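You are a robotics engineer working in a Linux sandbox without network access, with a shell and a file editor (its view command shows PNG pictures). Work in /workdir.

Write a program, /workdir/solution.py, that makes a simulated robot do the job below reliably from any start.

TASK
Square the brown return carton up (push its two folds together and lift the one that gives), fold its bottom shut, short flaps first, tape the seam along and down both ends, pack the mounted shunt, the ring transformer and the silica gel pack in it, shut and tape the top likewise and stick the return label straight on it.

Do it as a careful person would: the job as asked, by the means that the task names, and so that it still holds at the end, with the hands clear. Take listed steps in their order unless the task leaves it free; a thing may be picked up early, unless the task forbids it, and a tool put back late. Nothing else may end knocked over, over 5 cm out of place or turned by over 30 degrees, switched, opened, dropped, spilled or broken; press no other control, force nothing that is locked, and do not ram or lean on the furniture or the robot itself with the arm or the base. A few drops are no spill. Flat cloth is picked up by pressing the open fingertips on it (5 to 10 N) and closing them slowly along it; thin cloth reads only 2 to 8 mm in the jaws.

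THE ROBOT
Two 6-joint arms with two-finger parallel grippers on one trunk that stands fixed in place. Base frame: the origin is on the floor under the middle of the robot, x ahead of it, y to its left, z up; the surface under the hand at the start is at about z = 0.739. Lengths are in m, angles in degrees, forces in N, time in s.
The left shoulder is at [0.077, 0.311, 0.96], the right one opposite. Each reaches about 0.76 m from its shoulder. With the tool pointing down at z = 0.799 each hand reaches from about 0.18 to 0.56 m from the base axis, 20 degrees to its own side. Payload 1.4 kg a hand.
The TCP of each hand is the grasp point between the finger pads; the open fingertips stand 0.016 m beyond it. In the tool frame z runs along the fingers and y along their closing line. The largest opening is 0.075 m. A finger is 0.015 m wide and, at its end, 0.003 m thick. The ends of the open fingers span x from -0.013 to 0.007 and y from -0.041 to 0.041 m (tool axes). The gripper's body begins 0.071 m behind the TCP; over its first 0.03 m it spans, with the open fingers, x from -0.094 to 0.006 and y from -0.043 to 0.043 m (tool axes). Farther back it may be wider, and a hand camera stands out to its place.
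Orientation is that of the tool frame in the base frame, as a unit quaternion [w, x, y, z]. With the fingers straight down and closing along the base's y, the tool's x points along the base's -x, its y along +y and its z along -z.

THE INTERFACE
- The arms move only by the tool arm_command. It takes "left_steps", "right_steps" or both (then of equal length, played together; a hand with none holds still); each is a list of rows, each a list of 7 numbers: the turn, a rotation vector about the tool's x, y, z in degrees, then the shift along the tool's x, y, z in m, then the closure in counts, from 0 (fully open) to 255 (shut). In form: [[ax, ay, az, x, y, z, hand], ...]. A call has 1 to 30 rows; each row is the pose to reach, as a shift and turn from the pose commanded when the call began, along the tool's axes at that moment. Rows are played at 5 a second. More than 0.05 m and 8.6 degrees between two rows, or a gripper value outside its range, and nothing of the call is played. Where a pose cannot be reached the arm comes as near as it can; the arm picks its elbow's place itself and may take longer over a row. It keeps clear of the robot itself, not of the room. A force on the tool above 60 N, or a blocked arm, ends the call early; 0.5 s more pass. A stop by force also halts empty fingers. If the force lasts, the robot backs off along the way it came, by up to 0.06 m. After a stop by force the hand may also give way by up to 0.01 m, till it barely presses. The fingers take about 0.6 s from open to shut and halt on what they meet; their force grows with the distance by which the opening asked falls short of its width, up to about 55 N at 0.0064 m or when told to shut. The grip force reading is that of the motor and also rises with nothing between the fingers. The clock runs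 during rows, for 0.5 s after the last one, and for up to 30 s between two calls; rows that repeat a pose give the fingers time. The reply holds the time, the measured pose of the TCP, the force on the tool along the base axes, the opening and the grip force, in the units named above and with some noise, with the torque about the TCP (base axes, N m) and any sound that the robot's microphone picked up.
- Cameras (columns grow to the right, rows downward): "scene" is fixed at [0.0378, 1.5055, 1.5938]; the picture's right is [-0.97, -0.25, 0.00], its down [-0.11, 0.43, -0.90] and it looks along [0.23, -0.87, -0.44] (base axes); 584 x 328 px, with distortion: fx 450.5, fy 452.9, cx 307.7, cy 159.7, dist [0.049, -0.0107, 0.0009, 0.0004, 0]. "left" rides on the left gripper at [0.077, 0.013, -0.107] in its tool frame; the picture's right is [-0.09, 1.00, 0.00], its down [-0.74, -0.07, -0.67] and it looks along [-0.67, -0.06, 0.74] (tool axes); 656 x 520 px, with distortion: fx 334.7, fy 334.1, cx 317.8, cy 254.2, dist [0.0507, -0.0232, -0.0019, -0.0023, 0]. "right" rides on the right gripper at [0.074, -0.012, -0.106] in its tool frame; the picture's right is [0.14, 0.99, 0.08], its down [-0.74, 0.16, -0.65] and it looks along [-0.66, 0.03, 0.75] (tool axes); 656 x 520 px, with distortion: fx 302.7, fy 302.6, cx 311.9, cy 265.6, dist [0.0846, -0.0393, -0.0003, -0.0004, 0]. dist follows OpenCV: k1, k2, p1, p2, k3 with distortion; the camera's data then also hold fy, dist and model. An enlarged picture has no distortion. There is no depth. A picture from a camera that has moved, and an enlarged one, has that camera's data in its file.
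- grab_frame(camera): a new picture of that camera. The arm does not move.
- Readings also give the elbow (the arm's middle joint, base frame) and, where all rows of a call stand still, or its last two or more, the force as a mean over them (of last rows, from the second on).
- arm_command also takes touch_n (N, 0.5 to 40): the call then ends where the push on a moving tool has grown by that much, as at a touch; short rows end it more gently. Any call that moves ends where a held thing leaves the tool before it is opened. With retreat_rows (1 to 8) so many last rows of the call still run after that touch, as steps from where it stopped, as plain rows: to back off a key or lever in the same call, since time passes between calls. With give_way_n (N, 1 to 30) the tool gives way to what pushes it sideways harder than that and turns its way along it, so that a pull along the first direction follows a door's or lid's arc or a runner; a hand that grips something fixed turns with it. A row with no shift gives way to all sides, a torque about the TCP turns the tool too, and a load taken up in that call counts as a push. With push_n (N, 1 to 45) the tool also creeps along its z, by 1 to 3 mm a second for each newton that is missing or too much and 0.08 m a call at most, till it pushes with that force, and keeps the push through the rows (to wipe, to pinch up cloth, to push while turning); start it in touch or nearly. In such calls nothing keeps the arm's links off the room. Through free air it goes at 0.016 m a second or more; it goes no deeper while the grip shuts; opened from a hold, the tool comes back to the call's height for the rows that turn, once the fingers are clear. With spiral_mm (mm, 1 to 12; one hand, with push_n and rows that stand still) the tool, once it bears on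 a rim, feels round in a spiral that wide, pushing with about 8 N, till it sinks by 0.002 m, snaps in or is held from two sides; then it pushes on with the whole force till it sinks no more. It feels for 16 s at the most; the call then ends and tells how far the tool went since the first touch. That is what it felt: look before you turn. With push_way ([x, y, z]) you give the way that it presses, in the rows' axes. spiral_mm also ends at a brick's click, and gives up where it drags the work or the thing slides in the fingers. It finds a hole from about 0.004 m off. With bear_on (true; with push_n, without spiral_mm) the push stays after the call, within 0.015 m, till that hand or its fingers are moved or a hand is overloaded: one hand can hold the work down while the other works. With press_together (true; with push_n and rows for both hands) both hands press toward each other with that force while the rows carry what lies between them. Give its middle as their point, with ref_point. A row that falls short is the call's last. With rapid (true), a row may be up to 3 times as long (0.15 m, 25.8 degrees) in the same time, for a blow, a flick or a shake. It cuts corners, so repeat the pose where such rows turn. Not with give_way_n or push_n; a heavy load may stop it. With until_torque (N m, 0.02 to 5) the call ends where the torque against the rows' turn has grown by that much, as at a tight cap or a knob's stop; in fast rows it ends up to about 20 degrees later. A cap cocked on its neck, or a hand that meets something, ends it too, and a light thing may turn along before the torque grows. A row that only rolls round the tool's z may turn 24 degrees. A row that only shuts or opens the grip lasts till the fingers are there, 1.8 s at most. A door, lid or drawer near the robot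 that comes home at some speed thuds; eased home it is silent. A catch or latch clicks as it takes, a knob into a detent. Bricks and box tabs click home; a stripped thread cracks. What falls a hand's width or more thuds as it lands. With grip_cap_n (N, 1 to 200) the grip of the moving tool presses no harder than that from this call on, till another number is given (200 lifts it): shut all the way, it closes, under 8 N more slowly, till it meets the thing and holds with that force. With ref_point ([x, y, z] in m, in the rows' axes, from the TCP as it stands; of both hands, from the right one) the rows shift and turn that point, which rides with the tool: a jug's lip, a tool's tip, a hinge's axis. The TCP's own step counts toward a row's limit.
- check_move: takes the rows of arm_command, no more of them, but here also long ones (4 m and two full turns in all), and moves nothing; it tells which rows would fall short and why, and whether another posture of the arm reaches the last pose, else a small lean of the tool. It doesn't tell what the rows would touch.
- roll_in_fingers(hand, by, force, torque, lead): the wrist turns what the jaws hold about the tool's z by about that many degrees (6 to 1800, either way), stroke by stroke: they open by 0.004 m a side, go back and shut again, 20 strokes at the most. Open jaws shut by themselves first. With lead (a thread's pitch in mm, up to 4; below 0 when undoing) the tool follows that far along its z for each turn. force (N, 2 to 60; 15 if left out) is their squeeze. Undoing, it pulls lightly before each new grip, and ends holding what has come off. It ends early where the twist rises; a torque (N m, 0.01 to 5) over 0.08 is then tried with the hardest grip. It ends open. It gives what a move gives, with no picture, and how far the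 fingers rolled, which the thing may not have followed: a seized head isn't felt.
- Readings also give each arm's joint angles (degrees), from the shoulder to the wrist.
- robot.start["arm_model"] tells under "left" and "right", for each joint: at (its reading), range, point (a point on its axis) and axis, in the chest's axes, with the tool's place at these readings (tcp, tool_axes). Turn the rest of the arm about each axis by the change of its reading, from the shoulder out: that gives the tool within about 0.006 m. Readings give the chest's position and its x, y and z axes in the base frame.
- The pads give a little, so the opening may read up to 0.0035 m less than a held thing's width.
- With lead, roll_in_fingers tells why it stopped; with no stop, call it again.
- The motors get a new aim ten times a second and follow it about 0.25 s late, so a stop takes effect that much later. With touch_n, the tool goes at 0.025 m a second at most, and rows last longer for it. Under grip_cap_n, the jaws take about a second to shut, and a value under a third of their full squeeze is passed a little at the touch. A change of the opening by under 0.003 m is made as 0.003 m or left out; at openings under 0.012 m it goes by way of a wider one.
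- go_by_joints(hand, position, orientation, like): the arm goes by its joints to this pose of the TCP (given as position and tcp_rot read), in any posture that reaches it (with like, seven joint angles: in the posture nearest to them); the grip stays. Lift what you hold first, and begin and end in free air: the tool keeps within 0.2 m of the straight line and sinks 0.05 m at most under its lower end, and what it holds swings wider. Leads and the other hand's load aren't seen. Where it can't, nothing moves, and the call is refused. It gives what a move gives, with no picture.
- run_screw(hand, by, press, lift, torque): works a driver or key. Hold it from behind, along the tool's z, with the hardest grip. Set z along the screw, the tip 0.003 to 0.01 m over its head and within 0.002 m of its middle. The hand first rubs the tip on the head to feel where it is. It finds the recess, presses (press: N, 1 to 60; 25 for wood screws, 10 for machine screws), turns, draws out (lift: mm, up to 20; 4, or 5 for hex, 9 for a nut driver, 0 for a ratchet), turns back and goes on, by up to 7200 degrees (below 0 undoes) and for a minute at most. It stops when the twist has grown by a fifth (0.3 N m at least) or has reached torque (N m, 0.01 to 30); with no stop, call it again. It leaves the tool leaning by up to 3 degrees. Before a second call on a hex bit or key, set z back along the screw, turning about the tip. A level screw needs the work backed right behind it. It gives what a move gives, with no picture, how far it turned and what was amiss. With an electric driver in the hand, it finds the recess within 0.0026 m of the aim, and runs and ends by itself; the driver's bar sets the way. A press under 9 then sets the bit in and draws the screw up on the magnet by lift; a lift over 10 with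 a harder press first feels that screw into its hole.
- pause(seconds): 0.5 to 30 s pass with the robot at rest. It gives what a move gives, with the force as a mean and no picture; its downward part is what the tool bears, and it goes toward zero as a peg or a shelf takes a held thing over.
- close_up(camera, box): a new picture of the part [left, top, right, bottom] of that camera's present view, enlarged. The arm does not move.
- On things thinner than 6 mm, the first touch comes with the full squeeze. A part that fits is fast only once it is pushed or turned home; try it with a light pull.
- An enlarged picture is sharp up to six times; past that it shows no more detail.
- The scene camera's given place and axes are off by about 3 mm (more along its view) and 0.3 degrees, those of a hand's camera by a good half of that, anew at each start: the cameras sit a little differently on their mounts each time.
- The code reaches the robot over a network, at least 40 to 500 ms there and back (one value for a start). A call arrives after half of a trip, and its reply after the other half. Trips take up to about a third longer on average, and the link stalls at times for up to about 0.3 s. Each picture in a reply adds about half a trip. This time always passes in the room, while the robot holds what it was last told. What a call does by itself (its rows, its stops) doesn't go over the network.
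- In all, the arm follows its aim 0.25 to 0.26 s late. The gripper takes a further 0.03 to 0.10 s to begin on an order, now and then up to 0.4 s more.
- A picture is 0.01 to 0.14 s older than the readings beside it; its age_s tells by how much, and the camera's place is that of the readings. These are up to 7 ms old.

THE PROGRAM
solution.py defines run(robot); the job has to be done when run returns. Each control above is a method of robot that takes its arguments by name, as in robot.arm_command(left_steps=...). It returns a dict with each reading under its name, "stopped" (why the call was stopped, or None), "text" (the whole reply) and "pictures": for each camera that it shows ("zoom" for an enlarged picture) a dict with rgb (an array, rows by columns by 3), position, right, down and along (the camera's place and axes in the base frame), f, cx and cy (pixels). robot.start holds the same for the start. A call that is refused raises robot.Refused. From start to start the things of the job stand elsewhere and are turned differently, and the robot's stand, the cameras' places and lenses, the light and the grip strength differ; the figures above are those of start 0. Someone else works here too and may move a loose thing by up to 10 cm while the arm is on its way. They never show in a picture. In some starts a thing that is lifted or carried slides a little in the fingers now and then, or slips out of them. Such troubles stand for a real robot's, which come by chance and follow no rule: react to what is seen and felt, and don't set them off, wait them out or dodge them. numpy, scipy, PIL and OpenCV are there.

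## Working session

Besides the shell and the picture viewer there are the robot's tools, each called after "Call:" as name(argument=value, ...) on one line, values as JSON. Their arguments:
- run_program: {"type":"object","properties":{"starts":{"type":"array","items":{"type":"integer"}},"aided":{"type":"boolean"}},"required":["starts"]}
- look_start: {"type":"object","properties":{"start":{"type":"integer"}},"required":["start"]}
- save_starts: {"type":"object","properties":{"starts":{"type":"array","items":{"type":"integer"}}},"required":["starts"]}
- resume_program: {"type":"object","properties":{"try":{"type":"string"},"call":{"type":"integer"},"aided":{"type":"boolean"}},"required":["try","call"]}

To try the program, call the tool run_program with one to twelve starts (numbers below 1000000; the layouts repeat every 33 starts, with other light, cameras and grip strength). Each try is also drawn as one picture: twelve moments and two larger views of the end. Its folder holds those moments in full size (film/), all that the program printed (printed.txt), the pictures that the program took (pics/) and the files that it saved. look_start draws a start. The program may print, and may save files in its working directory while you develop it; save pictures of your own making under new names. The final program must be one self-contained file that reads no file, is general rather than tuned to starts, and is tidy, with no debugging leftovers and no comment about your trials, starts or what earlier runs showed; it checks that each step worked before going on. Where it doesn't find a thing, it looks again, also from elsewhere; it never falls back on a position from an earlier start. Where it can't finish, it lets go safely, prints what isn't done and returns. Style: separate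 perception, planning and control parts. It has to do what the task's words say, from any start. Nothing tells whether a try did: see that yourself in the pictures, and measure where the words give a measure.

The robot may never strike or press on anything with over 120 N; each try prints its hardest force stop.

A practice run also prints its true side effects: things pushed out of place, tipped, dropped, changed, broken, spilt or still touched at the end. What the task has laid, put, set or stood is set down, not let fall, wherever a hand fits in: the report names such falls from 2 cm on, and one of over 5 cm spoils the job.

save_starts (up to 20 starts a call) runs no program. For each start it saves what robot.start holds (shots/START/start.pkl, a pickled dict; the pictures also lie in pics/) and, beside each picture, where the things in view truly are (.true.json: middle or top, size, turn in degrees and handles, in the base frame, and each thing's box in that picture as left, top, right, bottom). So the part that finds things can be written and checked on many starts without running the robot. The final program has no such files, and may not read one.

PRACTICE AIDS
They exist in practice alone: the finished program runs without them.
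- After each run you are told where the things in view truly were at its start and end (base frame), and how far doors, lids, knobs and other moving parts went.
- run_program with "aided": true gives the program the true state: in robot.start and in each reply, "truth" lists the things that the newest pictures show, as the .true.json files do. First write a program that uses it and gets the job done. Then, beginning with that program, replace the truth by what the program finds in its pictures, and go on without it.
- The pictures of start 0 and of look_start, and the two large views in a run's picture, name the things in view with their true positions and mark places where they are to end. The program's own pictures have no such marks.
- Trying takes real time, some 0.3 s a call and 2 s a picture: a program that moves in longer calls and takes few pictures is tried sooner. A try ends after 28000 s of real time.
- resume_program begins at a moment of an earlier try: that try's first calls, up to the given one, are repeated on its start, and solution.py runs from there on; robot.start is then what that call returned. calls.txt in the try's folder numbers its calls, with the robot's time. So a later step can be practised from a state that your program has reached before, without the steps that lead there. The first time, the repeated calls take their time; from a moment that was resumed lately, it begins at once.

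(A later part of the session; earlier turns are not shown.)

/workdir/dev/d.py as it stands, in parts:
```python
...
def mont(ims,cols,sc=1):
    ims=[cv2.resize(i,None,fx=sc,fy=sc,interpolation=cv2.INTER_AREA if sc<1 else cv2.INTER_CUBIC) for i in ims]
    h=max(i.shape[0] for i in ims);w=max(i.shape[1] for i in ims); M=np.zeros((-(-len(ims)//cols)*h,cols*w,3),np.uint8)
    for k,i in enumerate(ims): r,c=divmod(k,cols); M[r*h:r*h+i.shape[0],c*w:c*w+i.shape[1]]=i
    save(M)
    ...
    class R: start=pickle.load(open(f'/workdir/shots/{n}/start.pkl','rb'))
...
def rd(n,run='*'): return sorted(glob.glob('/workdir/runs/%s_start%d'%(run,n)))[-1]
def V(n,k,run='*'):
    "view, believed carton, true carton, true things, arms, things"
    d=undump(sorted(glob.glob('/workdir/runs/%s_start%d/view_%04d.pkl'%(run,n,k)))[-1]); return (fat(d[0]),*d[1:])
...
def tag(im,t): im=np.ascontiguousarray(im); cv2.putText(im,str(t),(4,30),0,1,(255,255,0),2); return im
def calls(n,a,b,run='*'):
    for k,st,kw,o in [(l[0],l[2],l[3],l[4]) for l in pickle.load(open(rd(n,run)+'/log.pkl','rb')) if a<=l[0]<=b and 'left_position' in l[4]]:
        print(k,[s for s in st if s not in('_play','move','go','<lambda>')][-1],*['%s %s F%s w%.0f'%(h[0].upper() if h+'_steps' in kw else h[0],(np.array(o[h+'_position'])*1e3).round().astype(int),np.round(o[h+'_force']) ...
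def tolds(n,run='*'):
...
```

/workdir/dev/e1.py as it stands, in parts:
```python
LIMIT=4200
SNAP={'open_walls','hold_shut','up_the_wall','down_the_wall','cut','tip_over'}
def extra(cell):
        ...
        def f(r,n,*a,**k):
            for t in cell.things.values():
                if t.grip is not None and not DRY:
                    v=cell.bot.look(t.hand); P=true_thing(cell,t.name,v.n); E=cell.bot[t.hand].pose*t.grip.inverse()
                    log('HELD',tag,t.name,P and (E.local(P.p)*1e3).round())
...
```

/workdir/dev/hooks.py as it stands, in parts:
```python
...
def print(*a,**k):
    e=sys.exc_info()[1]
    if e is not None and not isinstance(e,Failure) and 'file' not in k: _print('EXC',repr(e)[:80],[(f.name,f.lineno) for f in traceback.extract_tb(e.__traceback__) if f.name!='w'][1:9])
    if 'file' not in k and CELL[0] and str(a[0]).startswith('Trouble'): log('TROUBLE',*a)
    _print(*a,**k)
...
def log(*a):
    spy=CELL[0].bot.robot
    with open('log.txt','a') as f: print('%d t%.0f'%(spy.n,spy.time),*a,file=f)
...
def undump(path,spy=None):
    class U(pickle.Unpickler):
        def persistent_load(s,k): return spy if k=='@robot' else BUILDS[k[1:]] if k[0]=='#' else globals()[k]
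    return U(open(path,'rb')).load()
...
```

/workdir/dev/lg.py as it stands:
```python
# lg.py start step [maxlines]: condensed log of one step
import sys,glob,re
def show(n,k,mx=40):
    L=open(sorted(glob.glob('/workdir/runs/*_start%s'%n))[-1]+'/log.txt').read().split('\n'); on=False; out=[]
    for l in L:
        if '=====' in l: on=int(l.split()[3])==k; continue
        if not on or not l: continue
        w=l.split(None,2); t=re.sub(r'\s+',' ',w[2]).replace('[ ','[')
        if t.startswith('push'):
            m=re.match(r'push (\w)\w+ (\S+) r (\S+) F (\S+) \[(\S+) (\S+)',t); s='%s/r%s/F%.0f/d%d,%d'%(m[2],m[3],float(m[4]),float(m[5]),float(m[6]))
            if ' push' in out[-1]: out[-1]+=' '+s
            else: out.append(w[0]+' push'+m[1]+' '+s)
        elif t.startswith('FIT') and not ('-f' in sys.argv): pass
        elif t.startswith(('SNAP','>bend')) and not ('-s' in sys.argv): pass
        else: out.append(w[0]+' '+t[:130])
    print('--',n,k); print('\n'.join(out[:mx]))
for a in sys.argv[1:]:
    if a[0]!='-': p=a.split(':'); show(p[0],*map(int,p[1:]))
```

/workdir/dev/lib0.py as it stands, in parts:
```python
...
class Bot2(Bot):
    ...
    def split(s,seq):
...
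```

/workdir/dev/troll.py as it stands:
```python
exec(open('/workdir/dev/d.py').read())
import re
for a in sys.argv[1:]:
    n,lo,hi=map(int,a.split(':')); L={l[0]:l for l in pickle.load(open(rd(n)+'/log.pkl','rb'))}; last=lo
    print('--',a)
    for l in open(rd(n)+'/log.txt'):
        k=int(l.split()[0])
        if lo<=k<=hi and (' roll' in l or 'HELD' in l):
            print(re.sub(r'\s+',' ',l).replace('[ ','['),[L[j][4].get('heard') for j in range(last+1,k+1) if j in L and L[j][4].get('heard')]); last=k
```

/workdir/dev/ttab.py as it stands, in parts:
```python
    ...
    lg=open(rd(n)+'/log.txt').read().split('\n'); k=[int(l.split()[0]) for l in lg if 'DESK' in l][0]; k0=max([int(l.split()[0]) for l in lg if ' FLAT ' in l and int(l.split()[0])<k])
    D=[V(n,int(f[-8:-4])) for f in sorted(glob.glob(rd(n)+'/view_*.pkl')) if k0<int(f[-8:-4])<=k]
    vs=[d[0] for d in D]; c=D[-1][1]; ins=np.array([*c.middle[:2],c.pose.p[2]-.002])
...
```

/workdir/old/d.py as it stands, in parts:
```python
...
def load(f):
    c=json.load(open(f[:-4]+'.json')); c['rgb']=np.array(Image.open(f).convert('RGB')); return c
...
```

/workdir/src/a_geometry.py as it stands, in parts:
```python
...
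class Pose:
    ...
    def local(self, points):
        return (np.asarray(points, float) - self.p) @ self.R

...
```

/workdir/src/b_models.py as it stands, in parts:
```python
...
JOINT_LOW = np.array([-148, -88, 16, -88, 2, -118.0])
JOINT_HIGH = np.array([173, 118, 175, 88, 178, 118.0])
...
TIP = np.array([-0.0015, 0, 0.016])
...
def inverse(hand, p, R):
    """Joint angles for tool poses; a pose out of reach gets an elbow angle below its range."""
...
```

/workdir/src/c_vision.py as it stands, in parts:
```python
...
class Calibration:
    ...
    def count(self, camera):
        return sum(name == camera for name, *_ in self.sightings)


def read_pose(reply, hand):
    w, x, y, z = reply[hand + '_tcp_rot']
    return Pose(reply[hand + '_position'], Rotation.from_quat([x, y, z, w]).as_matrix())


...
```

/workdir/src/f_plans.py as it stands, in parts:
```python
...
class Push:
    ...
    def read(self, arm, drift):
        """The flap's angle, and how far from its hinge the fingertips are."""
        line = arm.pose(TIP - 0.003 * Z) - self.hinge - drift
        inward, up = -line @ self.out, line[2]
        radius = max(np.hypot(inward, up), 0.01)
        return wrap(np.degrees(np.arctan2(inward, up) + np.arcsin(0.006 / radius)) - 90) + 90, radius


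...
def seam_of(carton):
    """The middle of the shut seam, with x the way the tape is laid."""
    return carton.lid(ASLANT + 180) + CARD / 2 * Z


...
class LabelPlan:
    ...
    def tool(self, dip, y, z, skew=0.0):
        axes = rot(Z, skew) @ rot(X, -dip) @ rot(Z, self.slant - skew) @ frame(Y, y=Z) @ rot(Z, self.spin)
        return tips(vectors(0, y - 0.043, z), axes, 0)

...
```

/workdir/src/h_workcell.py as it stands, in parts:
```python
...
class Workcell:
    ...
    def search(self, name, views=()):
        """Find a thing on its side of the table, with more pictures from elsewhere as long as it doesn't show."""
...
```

View /workdir/dev/m.png

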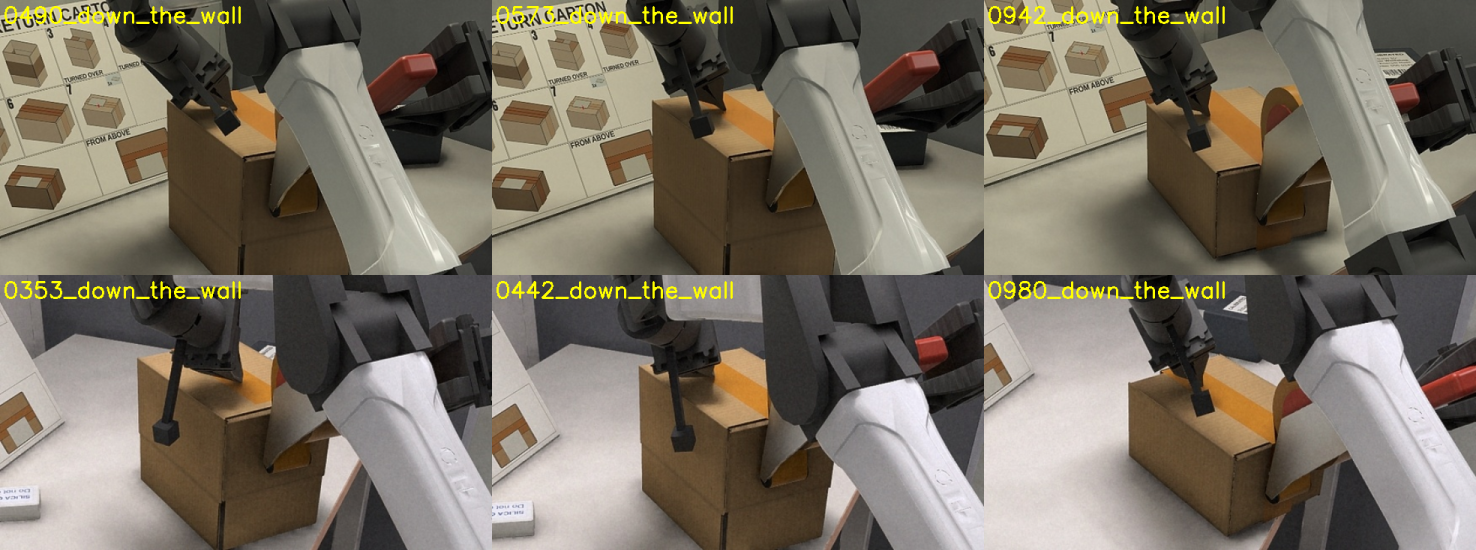

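```bash
cd /workdir && cat > dev/tsteady.py <<'EOF'
exec(open('/workdir/dev/d.py').read())
import re
for n in map(int,sys.argv[1:]):
    L=pickle.load(open(rd(n)+'/log.pkl','rb')); cell=undump(rd(n)+'/1.ckpt')[0]; T=tolds(n); txt=open(rd(n)+'/log.txt').read().split('\n')
    st=[l for l in L if 'steady' in l[2]]; ends=[a for a,b in zip(st,st[1:]+[None]) if b is None or b[0]>a[0]+1]
    for e in ends:
        k=e[0]; vk=max(int(f[-8:-4]) for f in glob.glob(rd(n)+'/view_*.pkl') if int(f[-8:-4])<k); d=V(n,vk); S=seam_of(d[2] or d[1]); m=cell.bot['left'].model
        def at(o): P=read_pose(o,'left'); q=inverse('left',P.p,P.R); return m.tool(q)
        P=at(e[4]); dw=[l for l in L if k<l[0]<k+25 and 'down_the_wall' in l[2] and 'left_position' in l[4]]
        if not dw: continue
        P2=at(dw[-1][4]); rolls=[re.sub(r'\s+',' ',l).replace('[ ','[').split(')')[1] for l in txt if l and k<int(l.split()[0])<=dw[-1][0] and 'roll (0.125' in l]
        rips=sum(str(l[4].get('heard','')).count('rip') for l in dw)
        print(n,k,'tip',(S.local(P(TIP))*1e3).round(),'->',(S.local(P2(TIP))*1e3).round(),'up in tool',P.R[2].round(2),'F',np.round(e[4]['left_force']),'rips',rips,rolls[0],rolls[-1])
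EOF
python3 dev/tsteady.py 67 69 70 71 74 75 77 87 90 92 94
```

```text
67 479 tip [-42. -15.   1.] -> [-39. -14.   0.] up in tool [-0.41 -0.71 -0.58] F [ 1. -0. 14.] rips 0  [120. 2. -13.] [-4.7 -0.2 -0.7]  [119. 2. -57.] [-7.3 0.5 -0.1]
67 563 tip [-38. -10.   2.] -> [-35.  -8.   1.] up in tool [-0.59 -0.49 -0.64] F [-4.  3. 12.] rips 2  [116. 4. -9.] [-5.7 -2.7 -2.4]  [116. 2. -55.] [-6.4 -1.3 -1.1]
67 934 tip [-40. -21.   2.] -> [-37. -19.   1.] up in tool [-0.57 -0.49 -0.66] F [-1.  1. 12.] rips 3  [120. 2. -14.] [-4.7 -0.3 -0.2]  [121. -0. -56.] [-5.2 0.1 -0.7]
69 368 tip [-41.  -4.   4.] -> [-36.  -3.   3.] up in tool [-0.42 -0.72 -0.56] F [ 2. -1. 14.] rips 3  [119. 4. -11.] [-6.1 -2.1 -2.2]  [119. 2. -58.] [-5.6 -0.9 -0.3]
69 725 tip [-38.  -9.   3.] -> [-30.  -6.   3.] up in tool [-0.37 -0.66 -0.66] F [ 4. -0. 13.] rips 3  [119. 4. -14.] [-4.8 -0.6 -0.4]  [118. 1. -57.] [-6.1 -1.6 -1.4]
70 420 tip [-43.  -6.   1.] -> [-41.  -4.   1.] up in tool [-0.39 -0.66 -0.64] F [-4.  1. 12.] rips 2  [123. 1. -14.] [-4.6 -0. -0.2]  [123. -0. -57.] [-4.3 1.1 0.2]
70 818 tip [-38.  -6.   1.] -> [-35.  -4.   0.] up in tool [-0.34 -0.61 -0.72] F [ 4. -1. 14.] rips 2  [121. 2. -13.] [-4.7 -0.3 -0.7]  [121. 2. -55.] [-4.4 1.3 0.5]
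71 342 tip [-63. -18.   5.] -> [-17.   5.   3.] up in tool [-0.87  0.02 -0.49] F [ 1. -1. 13.] rips 0  [108. 8. -12.] [-1. 2.6 2.4]  [75. 15. -57.] [0.7 2.3 2.9]
71 431 tip [-51. -18.   4.] -> [-33.  -9.   3.] up in tool [-0.86 -0.3  -0.41] F [ 3. -1. 14.] rips 2  [111. 6. -8.] [-4.1 -1.6 -0.8]  [104. 3. -58.] [-2.8 2.6 2.7]
71 972 tip [-49.  -6.   4.] -> [-45.  -4.   3.] up in tool [-0.52 -0.45 -0.73] F [ 1. -1. 12.] rips 3  [117. 3. -13.] [-2.3 2.2 2.1]  [118. 2. -57.] [0. 5. 4.6]
74 542 tip [-37. -10.   4.] -> [-34.  -8.   4.] up in tool [-0.6  -0.49 -0.63] F [ 2. -0. 15.] rips 2  [117. 5. -12.] [-7. -4.3 -4. ]  [118. 1. -55.] [-6.4 -2.8 -2.7]
74 915 tip [-23. -21.   5.] -> [-19. -19.   2.] up in tool [-0.59 -0.47 -0.66] F [-3.  2. 12.] rips 0  [97. 15. -9.] [-1.8 -0.8 -0.6]  [97. 3. -57.] [-5.1 0.9 -1. ]
74 1006 tip [-13. -12.   5.] -> [7. 5. 3.] up in tool [-0.9   0.02 -0.44] F [-3.  2. 11.] rips 1  [100. 13. -9.] [-1.8 0.3 -0.3]  [100. 3. -59.] [-6.5 -1.3 -1.4]
74 1092 tip [-32. -15.   6.] -> [-19.  -0.   4.] up in tool [-0.93  0.02 -0.37] F [-2.  1. 12.] rips 3  [120. 3. -15.] [-4.2 0.4 -0.3]  [120. 1. -56.] [-5.2 -1. -1.3]
75 329 tip [-41.  -8.   5.] -> [-39.  -7.   4.] up in tool [-0.41 -0.71 -0.57] F [-1.  0. 13.] rips 2  [121. 3. -14.] [-5.2 -0.8 -1.2]  [120. 1. -54.] [-4.6 1. 0.2]
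75 748 tip [-41.  -7.   5.] -> [-38.  -6.   5.] up in tool [-0.37 -0.66 -0.65] F [ 4. -2. 14.] rips 3  [120. 3. -14.] [-5.4 -1.1 -0.9]  [120. 2. -56.] [-4.1 1.7 1. ]
77 319 tip [-44.  -9.   1.] -> [-42.  -8.   0.] up in tool [-0.41 -0.7  -0.58] F [-1.  0. 13.] rips 3  [121. 1. -12.] [-4.9 -0.3 -0.9]  [122. 1. -57.] [-4.8 0.5 -0.3]
77 740 tip [-39. -20.   1.] -> [-36. -19.   0.] up in tool [-0.33 -0.6  -0.72] F [ 1. -0. 11.] rips 3  [122. 5. -16.] [-6.1 -1.9 -2.1]  [121. 2. -60.] [-5.7 -0.9 -0.7]
87 393 tip [-43. -10.   1.] -> [-40.  -9.   0.] up in tool [-0.41 -0.7  -0.58] F [ 1.  0. 14.] rips 2  [120. 2. -12.] [-5.1 -0.4 -1.4]  [120. 2. -56.] [-4.5 0.3 -0.2]
87 758 tip [-38. -23.   1.] -> [-35. -22.  -0.] up in tool [-0.33 -0.6  -0.73] F [-2. -0. 10.] rips 3  [120. 3. -13.] [-6.1 -2.9 -2.2]  [119. -1. -56.] [-6.9 -3.1 -2.1]
90 450 tip [-64.  -8.   5.] -> [-44.  -1.   4.] up in tool [-0.74 -0.24 -0.63] F [ 1. -1. 14.] rips 2  [123. -1. -9.] [-5.9 -1.3 -1.5]  [123. -2. -54.] [-5.1 0.4 -0.5]
90 920 tip [-41. -23.   3.] -> [-39. -21.   2.] up in tool [-0.34 -0.61 -0.72] F [-2.  0. 11.] rips 3  [122. 4. -15.] [-5.4 -1.2 -1. ]  [122. 3. -57.] [-4.1 1.9 1.2]
92 376 tip [-37. -13.   3.] -> [-35. -12.   3.] up in tool [-0.42 -0.71 -0.56] F [ 5. -1. 14.] rips 2  [114. 4. -11.] [-2.5 1.6 1.4]  [114. 3. -59.] [-2.7 1.7 1.4]
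92 782 tip [-40. -20.   3.] -> [-37. -18.   2.] up in tool [-0.37 -0.66 -0.66] F [ 1.  0. 14.] rips 3  [122. 2. -15.] [-4.3 0.4 0.5]  [122. 3. -55.] [-4.9 0.9 0.3]
94 476 tip [-33. -17.   4.] -> [-29. -15.   3.] up in tool [-0.39 -0.66 -0.64] F [ 3. -1. 16.] rips 2  [112. 7. -9.] [-4.3 -1.8 -1.3]  [111. 4. -59.] [-4.4 1.2 0.6]
94 861 tip [-40. -23.   4.] -> [-37. -22.   3.] up in tool [-0.35 -0.6  -0.73] F [-4.  2. 11.] rips 3  [121. 3. -14.] [-4. -0.3 1.3]  [121. -0. -56.] [-6.5 -2.3 -0.1]
```

```bash
cd /workdir && python3 - <<'EOF'
exec(open('/workdir/dev/d.py').read())
ims=[]
for f in ['0490_down_the_wall','0573_down_the_wall','0495_cut']:
    im=np.array(Image.open(rd(67)+'/snap_%s.jpg'%f)); h,w=im.shape[:2]; ims.append(tag(cv2.resize(im[int(.3*h):int(.9*h),int(.4*w):int(.8*w)],(500,420)),f))
for k in (452,496,579):
    ims.append(tag(cv2.resize(V(67,k)[0].rgb,(500,400)),k))
mont(ims,3)
calls(67,480,492); calls(67,564,575)
EOF
```

```text
480 roll l [499 -51 952] F[ 0 -1 14] w0 R [ 349   17 1150] F[ 2  0 -2] w22 
481 roll l [499 -51 952] F[ 1  0 14] w0 R [ 262   63 1121] F[ 1 -1  0] w22 
482 roll l [499 -51 952] F[ 2  0 13] w0 R [ 240   75 1117] F[ 1 -3 -4] w22 
483 roll l [499 -51 952] F[ 1  0 13] w0 R [ 242   76 1084] F[-1 -1 -2] w22 
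484 roll l [499 -51 952] F[ 1  1 13] w0 R [ 244   72 1081] F[ 1  5 -4] w22 
485 roll L [498 -50 952] F[ 1 -1 13] w0 R [ 252   67 1082] F[-4  7 -2] w22 
486 roll L [497 -50 952] F[ 8 -3 13] w0 R [ 251   66 1082] F[-4  7 -1] w22 
487 roll L [497 -50 951] F[ 3 -3 12] w0 R [ 252   66 1081] F[-4  6 -3] w22 
488 roll L [496 -50 952] F[10 -5 14] w0 R [ 252   67 1043] F[-8  3 -1] w22 
489 roll l [496 -50 952] F[10 -4 14] w0 R [ 253   69 1038] F[-7  4  0] w22 
491 roll l [496 -50 952] F[ 9 -5 13] w0 R [ 270   57 1052] F[-8  5 -7] w22 
492 roll l [496 -50 952] F[ 9 -5 13] w0 R [ 282   50 1062] F[-11   5  -7] w22 snap
564 roll l [497 -60 954] F[-4  2 12] w0 R [ 341    2 1150] F[ 2  2 -2] w22 
565 roll l [497 -60 954] F[-4  1 11] w0 R [ 254   47 1124] F[2 0 0] w22 
566 roll l [497 -60 954] F[-3  2 12] w0 R [ 231   58 1120] F[ 0 -2 -3] w22 
567 roll l [497 -60 954] F[-3  1 11] w0 R [ 235   58 1085] F[ 0  0 -1] w22 
568 roll l [497 -60 954] F[-3  2 12] w0 R [ 234   54 1084] F[ 1  4 -1] w22 
569 roll L [494 -61 954] F[ 3 -2 12] w0 R [ 245   47 1086] F[-4  6 -3] w22 
570 roll L [494 -61 952] F[ 3 -2 14] w0 R [ 245   46 1085] F[-5  2 -1] w22 rip
571 roll L [494 -61 953] F[ 9 -3 14] w0 R [ 245   48 1044] F[-7  2  0] w22 rip
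572 roll l [494 -61 953] F[ 9 -5 14] w0 R [ 247   51 1040] F[-7  2  0] w22 
574 roll l [494 -61 953] F[ 8 -5 13] w0 R [ 264   41 1054] F[-7  5 -8] w22 
575 roll l [494 -61 953] F[ 7 -4 13] w0 R [ 276   34 1063] F[-10   4  -6] w22 snap
```

View /workdir/dev/m.png

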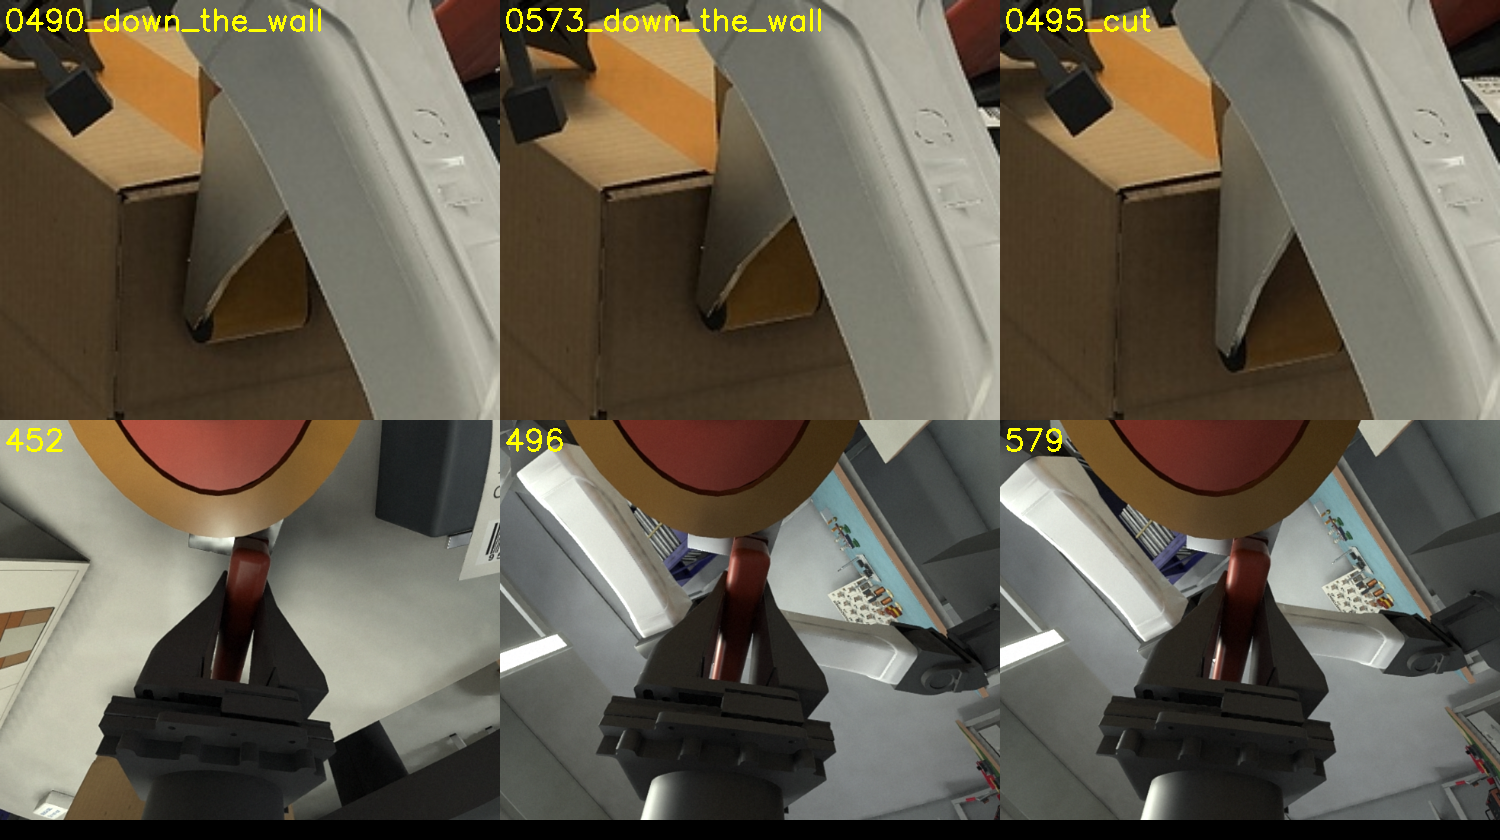

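```bash
cd /workdir
python3 dev/lg.py 71:10:70 -f | cut -c1-150; grep -c "has moved" runs/068_*/printed.txt
```

```text
-- 71 10
758 PAIR plan_turn [18. 103. 30.] [7. 132. 44.] gap 38
758 >lead_by_flaps
761 FIT [761] 0.66/150 ERR [-1 9 14] r [0.1 -0.1 0.9] op 3.7 fl [-11 -1 -3 -5 0 2 -1 3]
763 GRIP left 0.0026
766 FIT [766] 0.80/271 ERR [-5 -3 14] r [0. -0.1 -0.4] op -0.9 fl [-11 -1 -3 -5 -1 5 1 7]
768 GRIP right 0.0026
779 FIT [777, 779] 0.90/400 ERR [1 1 14] r [0. -0.1 0. ] op -0.3 fl [-11 -1 -3 -5 1 3 0 2]
779 FIT [777, 779] 0.90/401 ERR [1 1 14] r [0. -0.1 0. ] op -0.3 fl [-11 -1 -3 -5 1 3 0 2]
779 CARTON [0.467 -0.02 0.813] yaw -60 up 1 op 87 fl [79 89 87 85 0 80 0 93]
779 PAIR plan_turn [47. 128. 43.] [6. 124. 41.] gap 29
779 >lead_by_flaps
782 FIT [782] 0.72/183 ERR [2 -4 14] r [0.1 -0.1 0.8] op 1.3 fl [-11 -1 -3 -5 -1 9 -2 2]
784 GRIP left 0.0026
787 FIT [787] 0.63/281 ERR [-3 4 14] r [0. -0. 0.6] op 0.2 fl [-11 -1 -3 -5 1 5 -2 0]
789 GRIP right 0.0026
800 FIT [798, 800] 0.88/355 ERR [-1 -1 14] r [0.1 -0. -0. ] op -0.3 fl [-11 -1 -3 -5 0 2 1 2]
800 FIT [798, 800] 0.88/355 ERR [-1 -1 14] r [0.1 -0. -0. ] op -0.3 fl [-11 -1 -3 -5 0 3 1 2]
800 CARTON [0.479 -0.043 0.813] yaw -28 up 1 op 87 fl [79 89 87 85 0 79 0 93]
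800 PAIR plan_long_flap [37. 113. 16.] [22. 53. 14.] gap 71
803 FIT [803] 0.60/119 ERR [-3 0 14] r [0.2 -0. 3.8] op 0.0 fl [-10 -1 -3 -5 0 3 9 2]
808 FIT [808] 0.83/174 ERR [-5 1 14] r [0.1 -0. 0.1] op -0.7 fl [-10 -1 -3 -5 0 1 2 2]
809 pushl 14/r50/F5/d0,1 25/r43/F6/d0,1 41/r45/F7/d-1,1 59/r44/F7/d-1,1 83/r44/F7/d-1,0 95/r44/F6/d-1,0
822 FIT [820, 822] 0.87/434 ERR [-1 -1 14] r [0.1 -0. -0.1] op -0.2 fl [-11 -1 -3 -5 5 3 1 2]
822 FIT [820, 822] 0.85/481 ERR [-1 -1 14] r [0.1 -0. -0.1] op -0.5 fl [-11 -1 -3 -5 -1 3 1 -67]
822 CARTON [0.479 -0.044 0.813] yaw -28 up 1 op 87 fl [79 89 87 85 43 87 0 24]
822 PAIR plan_long_flap [27. 99. 9.] [50. 118. 17.] gap 37
824 FIT [824] 0.61/288 ERR [-3 -1 14] r [0.1 -0.1 -0.2] op -1.9 fl [-11 -1 -3 -5 -3 3 0 -68]
830 FIT [830] 0.76/93 ERR [-2 1 14] r [0. -0. 0.] op -0.2 fl [-11 -1 -3 -5 -12 1 4 -67]
831 pushr 18/r61/F5/d-1,-2 38/r61/F6/d-1,-2 55/r61/F5/d-1,-1 68/r61/F5/d-1,-1 78/r57/F6/d-1,0 88/r54/F7/d0,-1
844 FIT [842, 844] 0.82/468 ERR [-1 -1 14] r [0. -0. 0.] op -0.8 fl [-11 -1 -3 -5 1 0 2 -66]
844 FIT [842, 844] 0.88/437 ERR [0 -3 14] r [0. -0. 0.] op -0.9 fl [-11 -1 -3 -5 1 7 -6 3]
844 CARTON [0.479 -0.047 0.813] yaw -28 up 1 op 87 fl [79 89 87 85 45 95 36 93]
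844 PAIR plan_long_flap [28. 99. 10.] [53. 115. 27.] gap 37
846 FIT [846] 0.67/318 ERR [-1 -2 14] r [0. -0.1 -0.2] op 0.9 fl [-11 -1 -3 -5 -4 6 -5 8]
852 FIT [852] 0.22/143 ERR [-2 7 14] r [0. 0. 2.6] op -0.2 fl [-11 -1 -3 -5 -13 7 -3 3]
852 FAIL approach the carton has moved
852 FAIL bend the carton has moved
852 TROUBLE Trouble while trying to fold the long top flaps: the carton has moved.
852 >let_go
861 FIT [859, 861] 0.85/428 ERR [-1 -1 14] r [0. -0. 0.1] op -1.2 fl [-11 -1 -3 -5 3 0 -2 -2]
861 FIT [859, 861] 0.80/460 ERR [0 -1 14] r [0. -0. 0.1] op -1.1 fl [-11 -1 -3 -5 6 1 -1 0]
861 CARTON [0.472 -0.048 0.813] yaw -26 up 1 op 87 fl [79 89 87 85 50 90 42 90]
861 PAIR plan_long_flap [24. 105. 12.] [56. 125. 30.] gap 31
865 FIT [865] 0.62/162 ERR [0 -1 14] r [0.1 0. -1.6] op -0.4 fl [-11 -1 -3 -5 2 1 -1 0]
871 FIT [871] 0.22/147 ERR [5 13 14] r [0.1 -0. -0.5] op -1.1 fl [-11 -1 -3 -5 2 1 1 0]
871 FAIL approach the carton has moved
871 FAIL bend the carton has moved
871 TROUBLE Trouble while trying to fold the long top flaps: the carton has moved.
871 >let_go
880 FIT [878, 880] 0.85/472 ERR [-1 -3 14] r [0.1 -0.1 -0.3] op -0.7 fl [-11 -1 -3 -5 0 1 -1 -7]
880 FIT [878, 880] 0.82/467 ERR [-2 -5 14] r [0.1 -0.1 0. ] op -0.1 fl [-11 -1 -3 -5 4 -1 -19 -7]
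880 CARTON [0.466 -0.058 0.813] yaw -23 up 1 op 88 fl [79 89 87 85 48 87 23 84]
880 PAIR plan_long_flap [25. 100. 12.] [27. 126. 14.] gap 34
883 FIT [883] 0.44/220 ERR [1 0 14] r [0.1 -0. -0.3] op -0.8 fl [-11 -1 -3 -5 13 -4 -20 -7]
889 FIT [889] 0.41/229 ERR [-1 -2 14] r [-0. -0.1 -0.7] op 0.3 fl [-11 -1 -3 -5 -19 -3 -20 -7]
890 pushr 56/r74/F5/d-4,-5 77/r65/F4/d-4,-3 89/r55/F3/d-2,0
900 FIT [898, 900] 0.84/444 ERR [-2 -2 14] r [0. -0. 0.1] op -0.2 fl [-11 -1 -3 -5 0 0 2 -5]
900 FIT [898, 900] 0.73/378 ERR [0 0 14] r [0. -0. 0.5] op -0.3 fl [-11 -1 -3 -5 7 8 -34 3]
900 CARTON [0.466 -0.057 0.813] yaw -21 up 1 op 87 fl [79 89 87 85 51 96 8 94]
900 PLAN turn the carton [16. 129. 45.] ['right']
900 >lead_by_flaps
904 FIT [904] 0.27/255 ERR [-3 3 14] r [0. -0. 0.2] op -1.5 fl [-11 -1 -3 -5 7 9 -34 5]
904 FAIL approach the carton has moved
904 FAIL pinch the carton has moved
904 FAIL lead_by_flaps the carton has moved
904 TROUBLE Trouble while trying to fold the long top flaps: the carton has moved.
904 >let_go
912 FIT [910, 912] 0.87/439 ERR [-1 -1 14] r [0.1 0. -0.3] op -0.4 fl [-11 -1 -3 -5 6 1 -1 0]
912 FIT [910, 912] 0.85/479 ERR [-2 -1 14] r [0.1 0. -0.3] op -1.1 fl [-11 -1 -3 -5 -11 -1 0 -1]
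912 CARTON [0.464 -0.059 0.813] yaw -22 up 1 op 87 fl [79 89 87 85 33 87 43 90]
runs/068_start67/printed.txt:0
runs/068_start69/printed.txt:0
runs/068_start70/printed.txt:0
runs/068_start71/printed.txt:4
runs/068_start72/printed.txt:1
runs/068_start74/printed.txt:0
runs/068_start75/printed.txt:0
runs/068_start77/printed.txt:0
runs/068_start87/printed.txt:0
runs/068_start90/printed.txt:0
runs/068_start92/printed.txt:0
runs/068_start94/printed.txt:0
```

```bash
cd /workdir && python3 - <<'EOF'
exec(open('/workdir/dev/d.py').read())
for n in (67,69,70,71,72,74,75,77,87,90,92,94):
    T=tolds(n); c=0
    for k,f,st,kw,o in pickle.load(open(rd(n)+'/log.pkl','rb')):
        t=o.get('text','')
        if 'out of reach' in t:
            c+=1
            if c>3: continue
            l=[x for x in t.split('\n') if 'out of reach' in x][0]; h=re.search(r'(\w+) hand out of reach',l)[1]; P=T[k][0][h]
            print(n,k,[s for s in st if s not in('_play','move','go')][-2:],len(kw[h+'_steps']),'rows; told q',inverse(h,P.p,P.R).round(),'at',inverse(h,read_pose(o,h).p,read_pose(o,h).R).round(),'\n    ',l[:420])
print(JOINT_LOW,JOINT_HIGH)
EOF
sed -n 1,58p src/b_models.py
```

```text
71 670 ['lead_by_flaps', 'pinch'] 6 rows; told q [ 25.  20. 114. -14.  68. -15.] at [ 25.  15. 108.  -5.  68. -14.] 
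     right hand out of reach, approached as far as the arm can: row 1 (row 1: the arm would meet the other arm; short by 0.007 m and 1.0 degrees)
71 1079 ['set_down', 'grip'] 3 rows; told q [ 6. 66. 55. 28. 99. 15.] at [  6.  64.  54.  28. 101.  15.] 
     right hand out of reach, approached as far as the arm can: row 1 (row 1: the arm can't take that pose from this posture; short by 0.0 m and 3.0 degrees)
74 483 ['tape_seam', 'hold_shut'] 7 rows; told q [47. 33. 83. 42. 98. 14.] at [47. 28. 74. 44. 98. 14.] 
     left hand out of reach, approached as far as the arm can: row 1 (row 1: the arm would meet the other arm; short by 0.009 m and 1.0 degrees)
74 642 ['set_down', 'grip'] 3 rows; told q [ 47.  48.  91.  23. 109. -80.] at [ 47.  46.  91.  21. 107. -80.] 
     left hand out of reach, approached as far as the arm can: row 1 (row 1: the arm can't take that pose from this posture; short by 0.0 m and 6.0 degrees)
75 467 ['set_down', 'grip'] 3 rows; told q [29. 50. 90. 32. 60. 83.] at [28. 50. 91. 33. 63. 82.] 
     left hand out of reach, approached as far as the arm can: row 1 (row 1: the arm can't take that pose from this posture; short by 0.0 m and 3.0 degrees)
75 498 ['take_posture', 'follow'] 24 rows; told q [30. 34. 56. 84. 86. 85.] at [32. 37. 50. 87. 89. 84.] 
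     left hand out of reach, approached as far as the arm can: row 22 (row 22: joint 4 at its end (1 is at the shoulder); short by 0.004 m and 2.0 degrees)
75 500 ['<module>', 'let_go'] 2 rows; told q [32. 36. 50. 87. 89. 85.] at [32. 37. 49. 88. 90. 84.] 
     left hand out of reach, approached as far as the arm can: row 1 (row 1: joint 4 at its end (1 is at the shoulder); short by 0.011 m and 2.0 degrees)
87 474 ['set_down', 'grip'] 3 rows; told q [ 43.  47.  89.  29. 101. -84.] at [ 43.  46.  89.  30.  98. -84.] 
     left hand out of reach, approached as far as the arm can: row 1 (row 1: the arm can't take that pose from this posture; short by 0.0 m and 3.0 degrees)
87 498 ['take_posture', 'follow'] 20 rows; told q [30. 37. 59. 84. 57. 81.] at [26. 40. 56. 87. 58. 79.] 
     left hand out of reach, approached as far as the arm can: row 18 (row 18: joint 4 at its end (1 is at the shoulder); short by 0.007 m and 2.0 degrees)
87 500 ['<module>', 'let_go'] 2 rows; told q [27. 39. 55. 87. 57. 79.] at [25. 40. 55. 87. 58. 78.] 
     left hand out of reach, approached as far as the arm can: row 1 (row 1: joint 4 at its end (1 is at the shoulder); short by 0.012 m and 1.0 degrees)
94 627 ['take_posture', 'follow'] 19 rows; told q [ 28.  13. 116.  -7.  69. -13.] at [ 27.  13. 115.  -5.  69. -13.] 
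     right hand out of reach, approached as far as the arm can: row 17 (row 17: the arm would meet the other arm; short by 0.006 m and 1.0 degrees)
94 645 ['take_posture', 'follow'] 20 rows; told q [ 28.  14. 116.  -7.  70. -14.] at [ 27.  13. 115.  -6.  69. -13.] 
     right hand out of reach, approached as far as the arm can: row 19 (row 19: the arm would meet the other arm; short by 0.005 m and 1.0 degrees)
[-148.  -88.   16.  -88.    2. -118.] [173. 118. 175.  88. 178. 118.]
# ======================================================================== models of the arms and of the carton

JOINT_LOW = np.array([-148, -88, 16, -88, 2, -118.0])
JOINT_HIGH = np.array([173, 118, 175, 88, 178, 118.0])
JOINT_STIFFNESS = np.array([80, 80, 80, 10, 10, 10.0])
UPPER_ARM, FOREARM, WRIST_LINK = 0.264, np.array([0.245, 0, 0.06]), 0.074
WRIST_TO_TCP = np.array([0.044, 0, 0.1663])
FULL_OPENING = 0.075
TIP = np.array([-0.0015, 0, 0.016])


def arm_base(hand):
    return np.array([0.06, 0.3 * SIDE[hand], 0.96])


def forward(hand, q):
    """TCP, tool axes, and a point and an axis of each joint, for joint angles (..., 6)."""
    s, q = SIDE[hand], np.asarray(q, float)
    R1 = rot(Z, -s * q[..., 0])
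    shoulder = arm_base(hand) + 0.02 * R1[..., 0]
    R2 = R1 @ rot(Y, q[..., 1])
    elbow = shoulder + UPPER_ARM * R2[..., 2]
    R3 = R2 @ rot(Y, q[..., 2] - 90)
    wrist = elbow + R3 @ FOREARM
    R4 = R3 @ rot(Y, q[..., 3])
    centre = wrist + WRIST_LINK * R4[..., 0]
    R = R4 @ rot(Z, s * (q[..., 4] - 90)) @ rot(X, -s * q[..., 5]) @ rot(Y, 90.0)
    points = np.stack([shoulder - 0.02 * R1[..., 0], shoulder, elbow, wrist, centre, centre], -2)
    axes = np.stack([-s * R1[..., 2], R1[..., 1], R1[..., 1], R1[..., 1], s * R4[..., 2], -s * R[..., 2]], -2)
    return centre + R @ WRIST_TO_TCP, R, points, axes


def inverse(hand, p, R):
    """Joint angles for tool poses; a pose out of reach gets an elbow angle below its range."""
    s, z = SIDE[hand], R[..., 2]
    w = p - R @ WRIST_TO_TCP - arm_base(hand)
    a = np.arctan2(w[..., 1], w[..., 0])
    out = np.stack([np.cos(a), np.sin(a), 0 * a], -1)
    across = np.cross(Z, out)
    yaw = np.arcsin(np.clip((z * across).sum(-1), -1, 1))
    pitch = wrap(np.arctan2(-z[..., 2], (z * out).sum(-1)) - 1, 2 * np.pi) + 1
    link = np.cos(pitch)[..., None] * out - np.sin(pitch)[..., None] * Z
    w = w - WRIST_LINK * link
    r, h = (w * out).sum(-1) - 0.02, w[..., 2]
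    l1, l2, d = UPPER_ARM, norm(FOREARM), np.hypot(r, h)
    shoulder = np.degrees(np.arctan2(r, h) - np.arccos(np.clip((l1 * l1 + d * d - l2 * l2) / (2 * l1 * d), -1, 1)))
    elbow = 180 - np.degrees(np.arccos(np.clip((l1 * l1 + l2 * l2 - d * d) / (2 * l1 * l2), -1, 1))
                             - np.arctan2(FOREARM[2], FOREARM[0]))
    level = np.cross(across, link)
    roll = np.arctan2((np.cross(level, R[..., 0]) * z).sum(-1), (level * R[..., 0]).sum(-1))
    return np.stack([-s * np.degrees(a), shoulder, elbow - 500 * np.maximum(0, d - l1 - l2),
                     np.degrees(pitch) - shoulder - elbow + 90, 90 + s * np.degrees(yaw), -s * np.degrees(roll)], -1)


def joint_margin(q):
    """Degrees left to the nearest end of a joint's useful range."""
    return np.minimum(q - JOINT_LOW - [0, 0, 12, 0, 6, 0], JOINT_HIGH - [0, 0, 10, 0, 6, 0] - q).min(-1)
```

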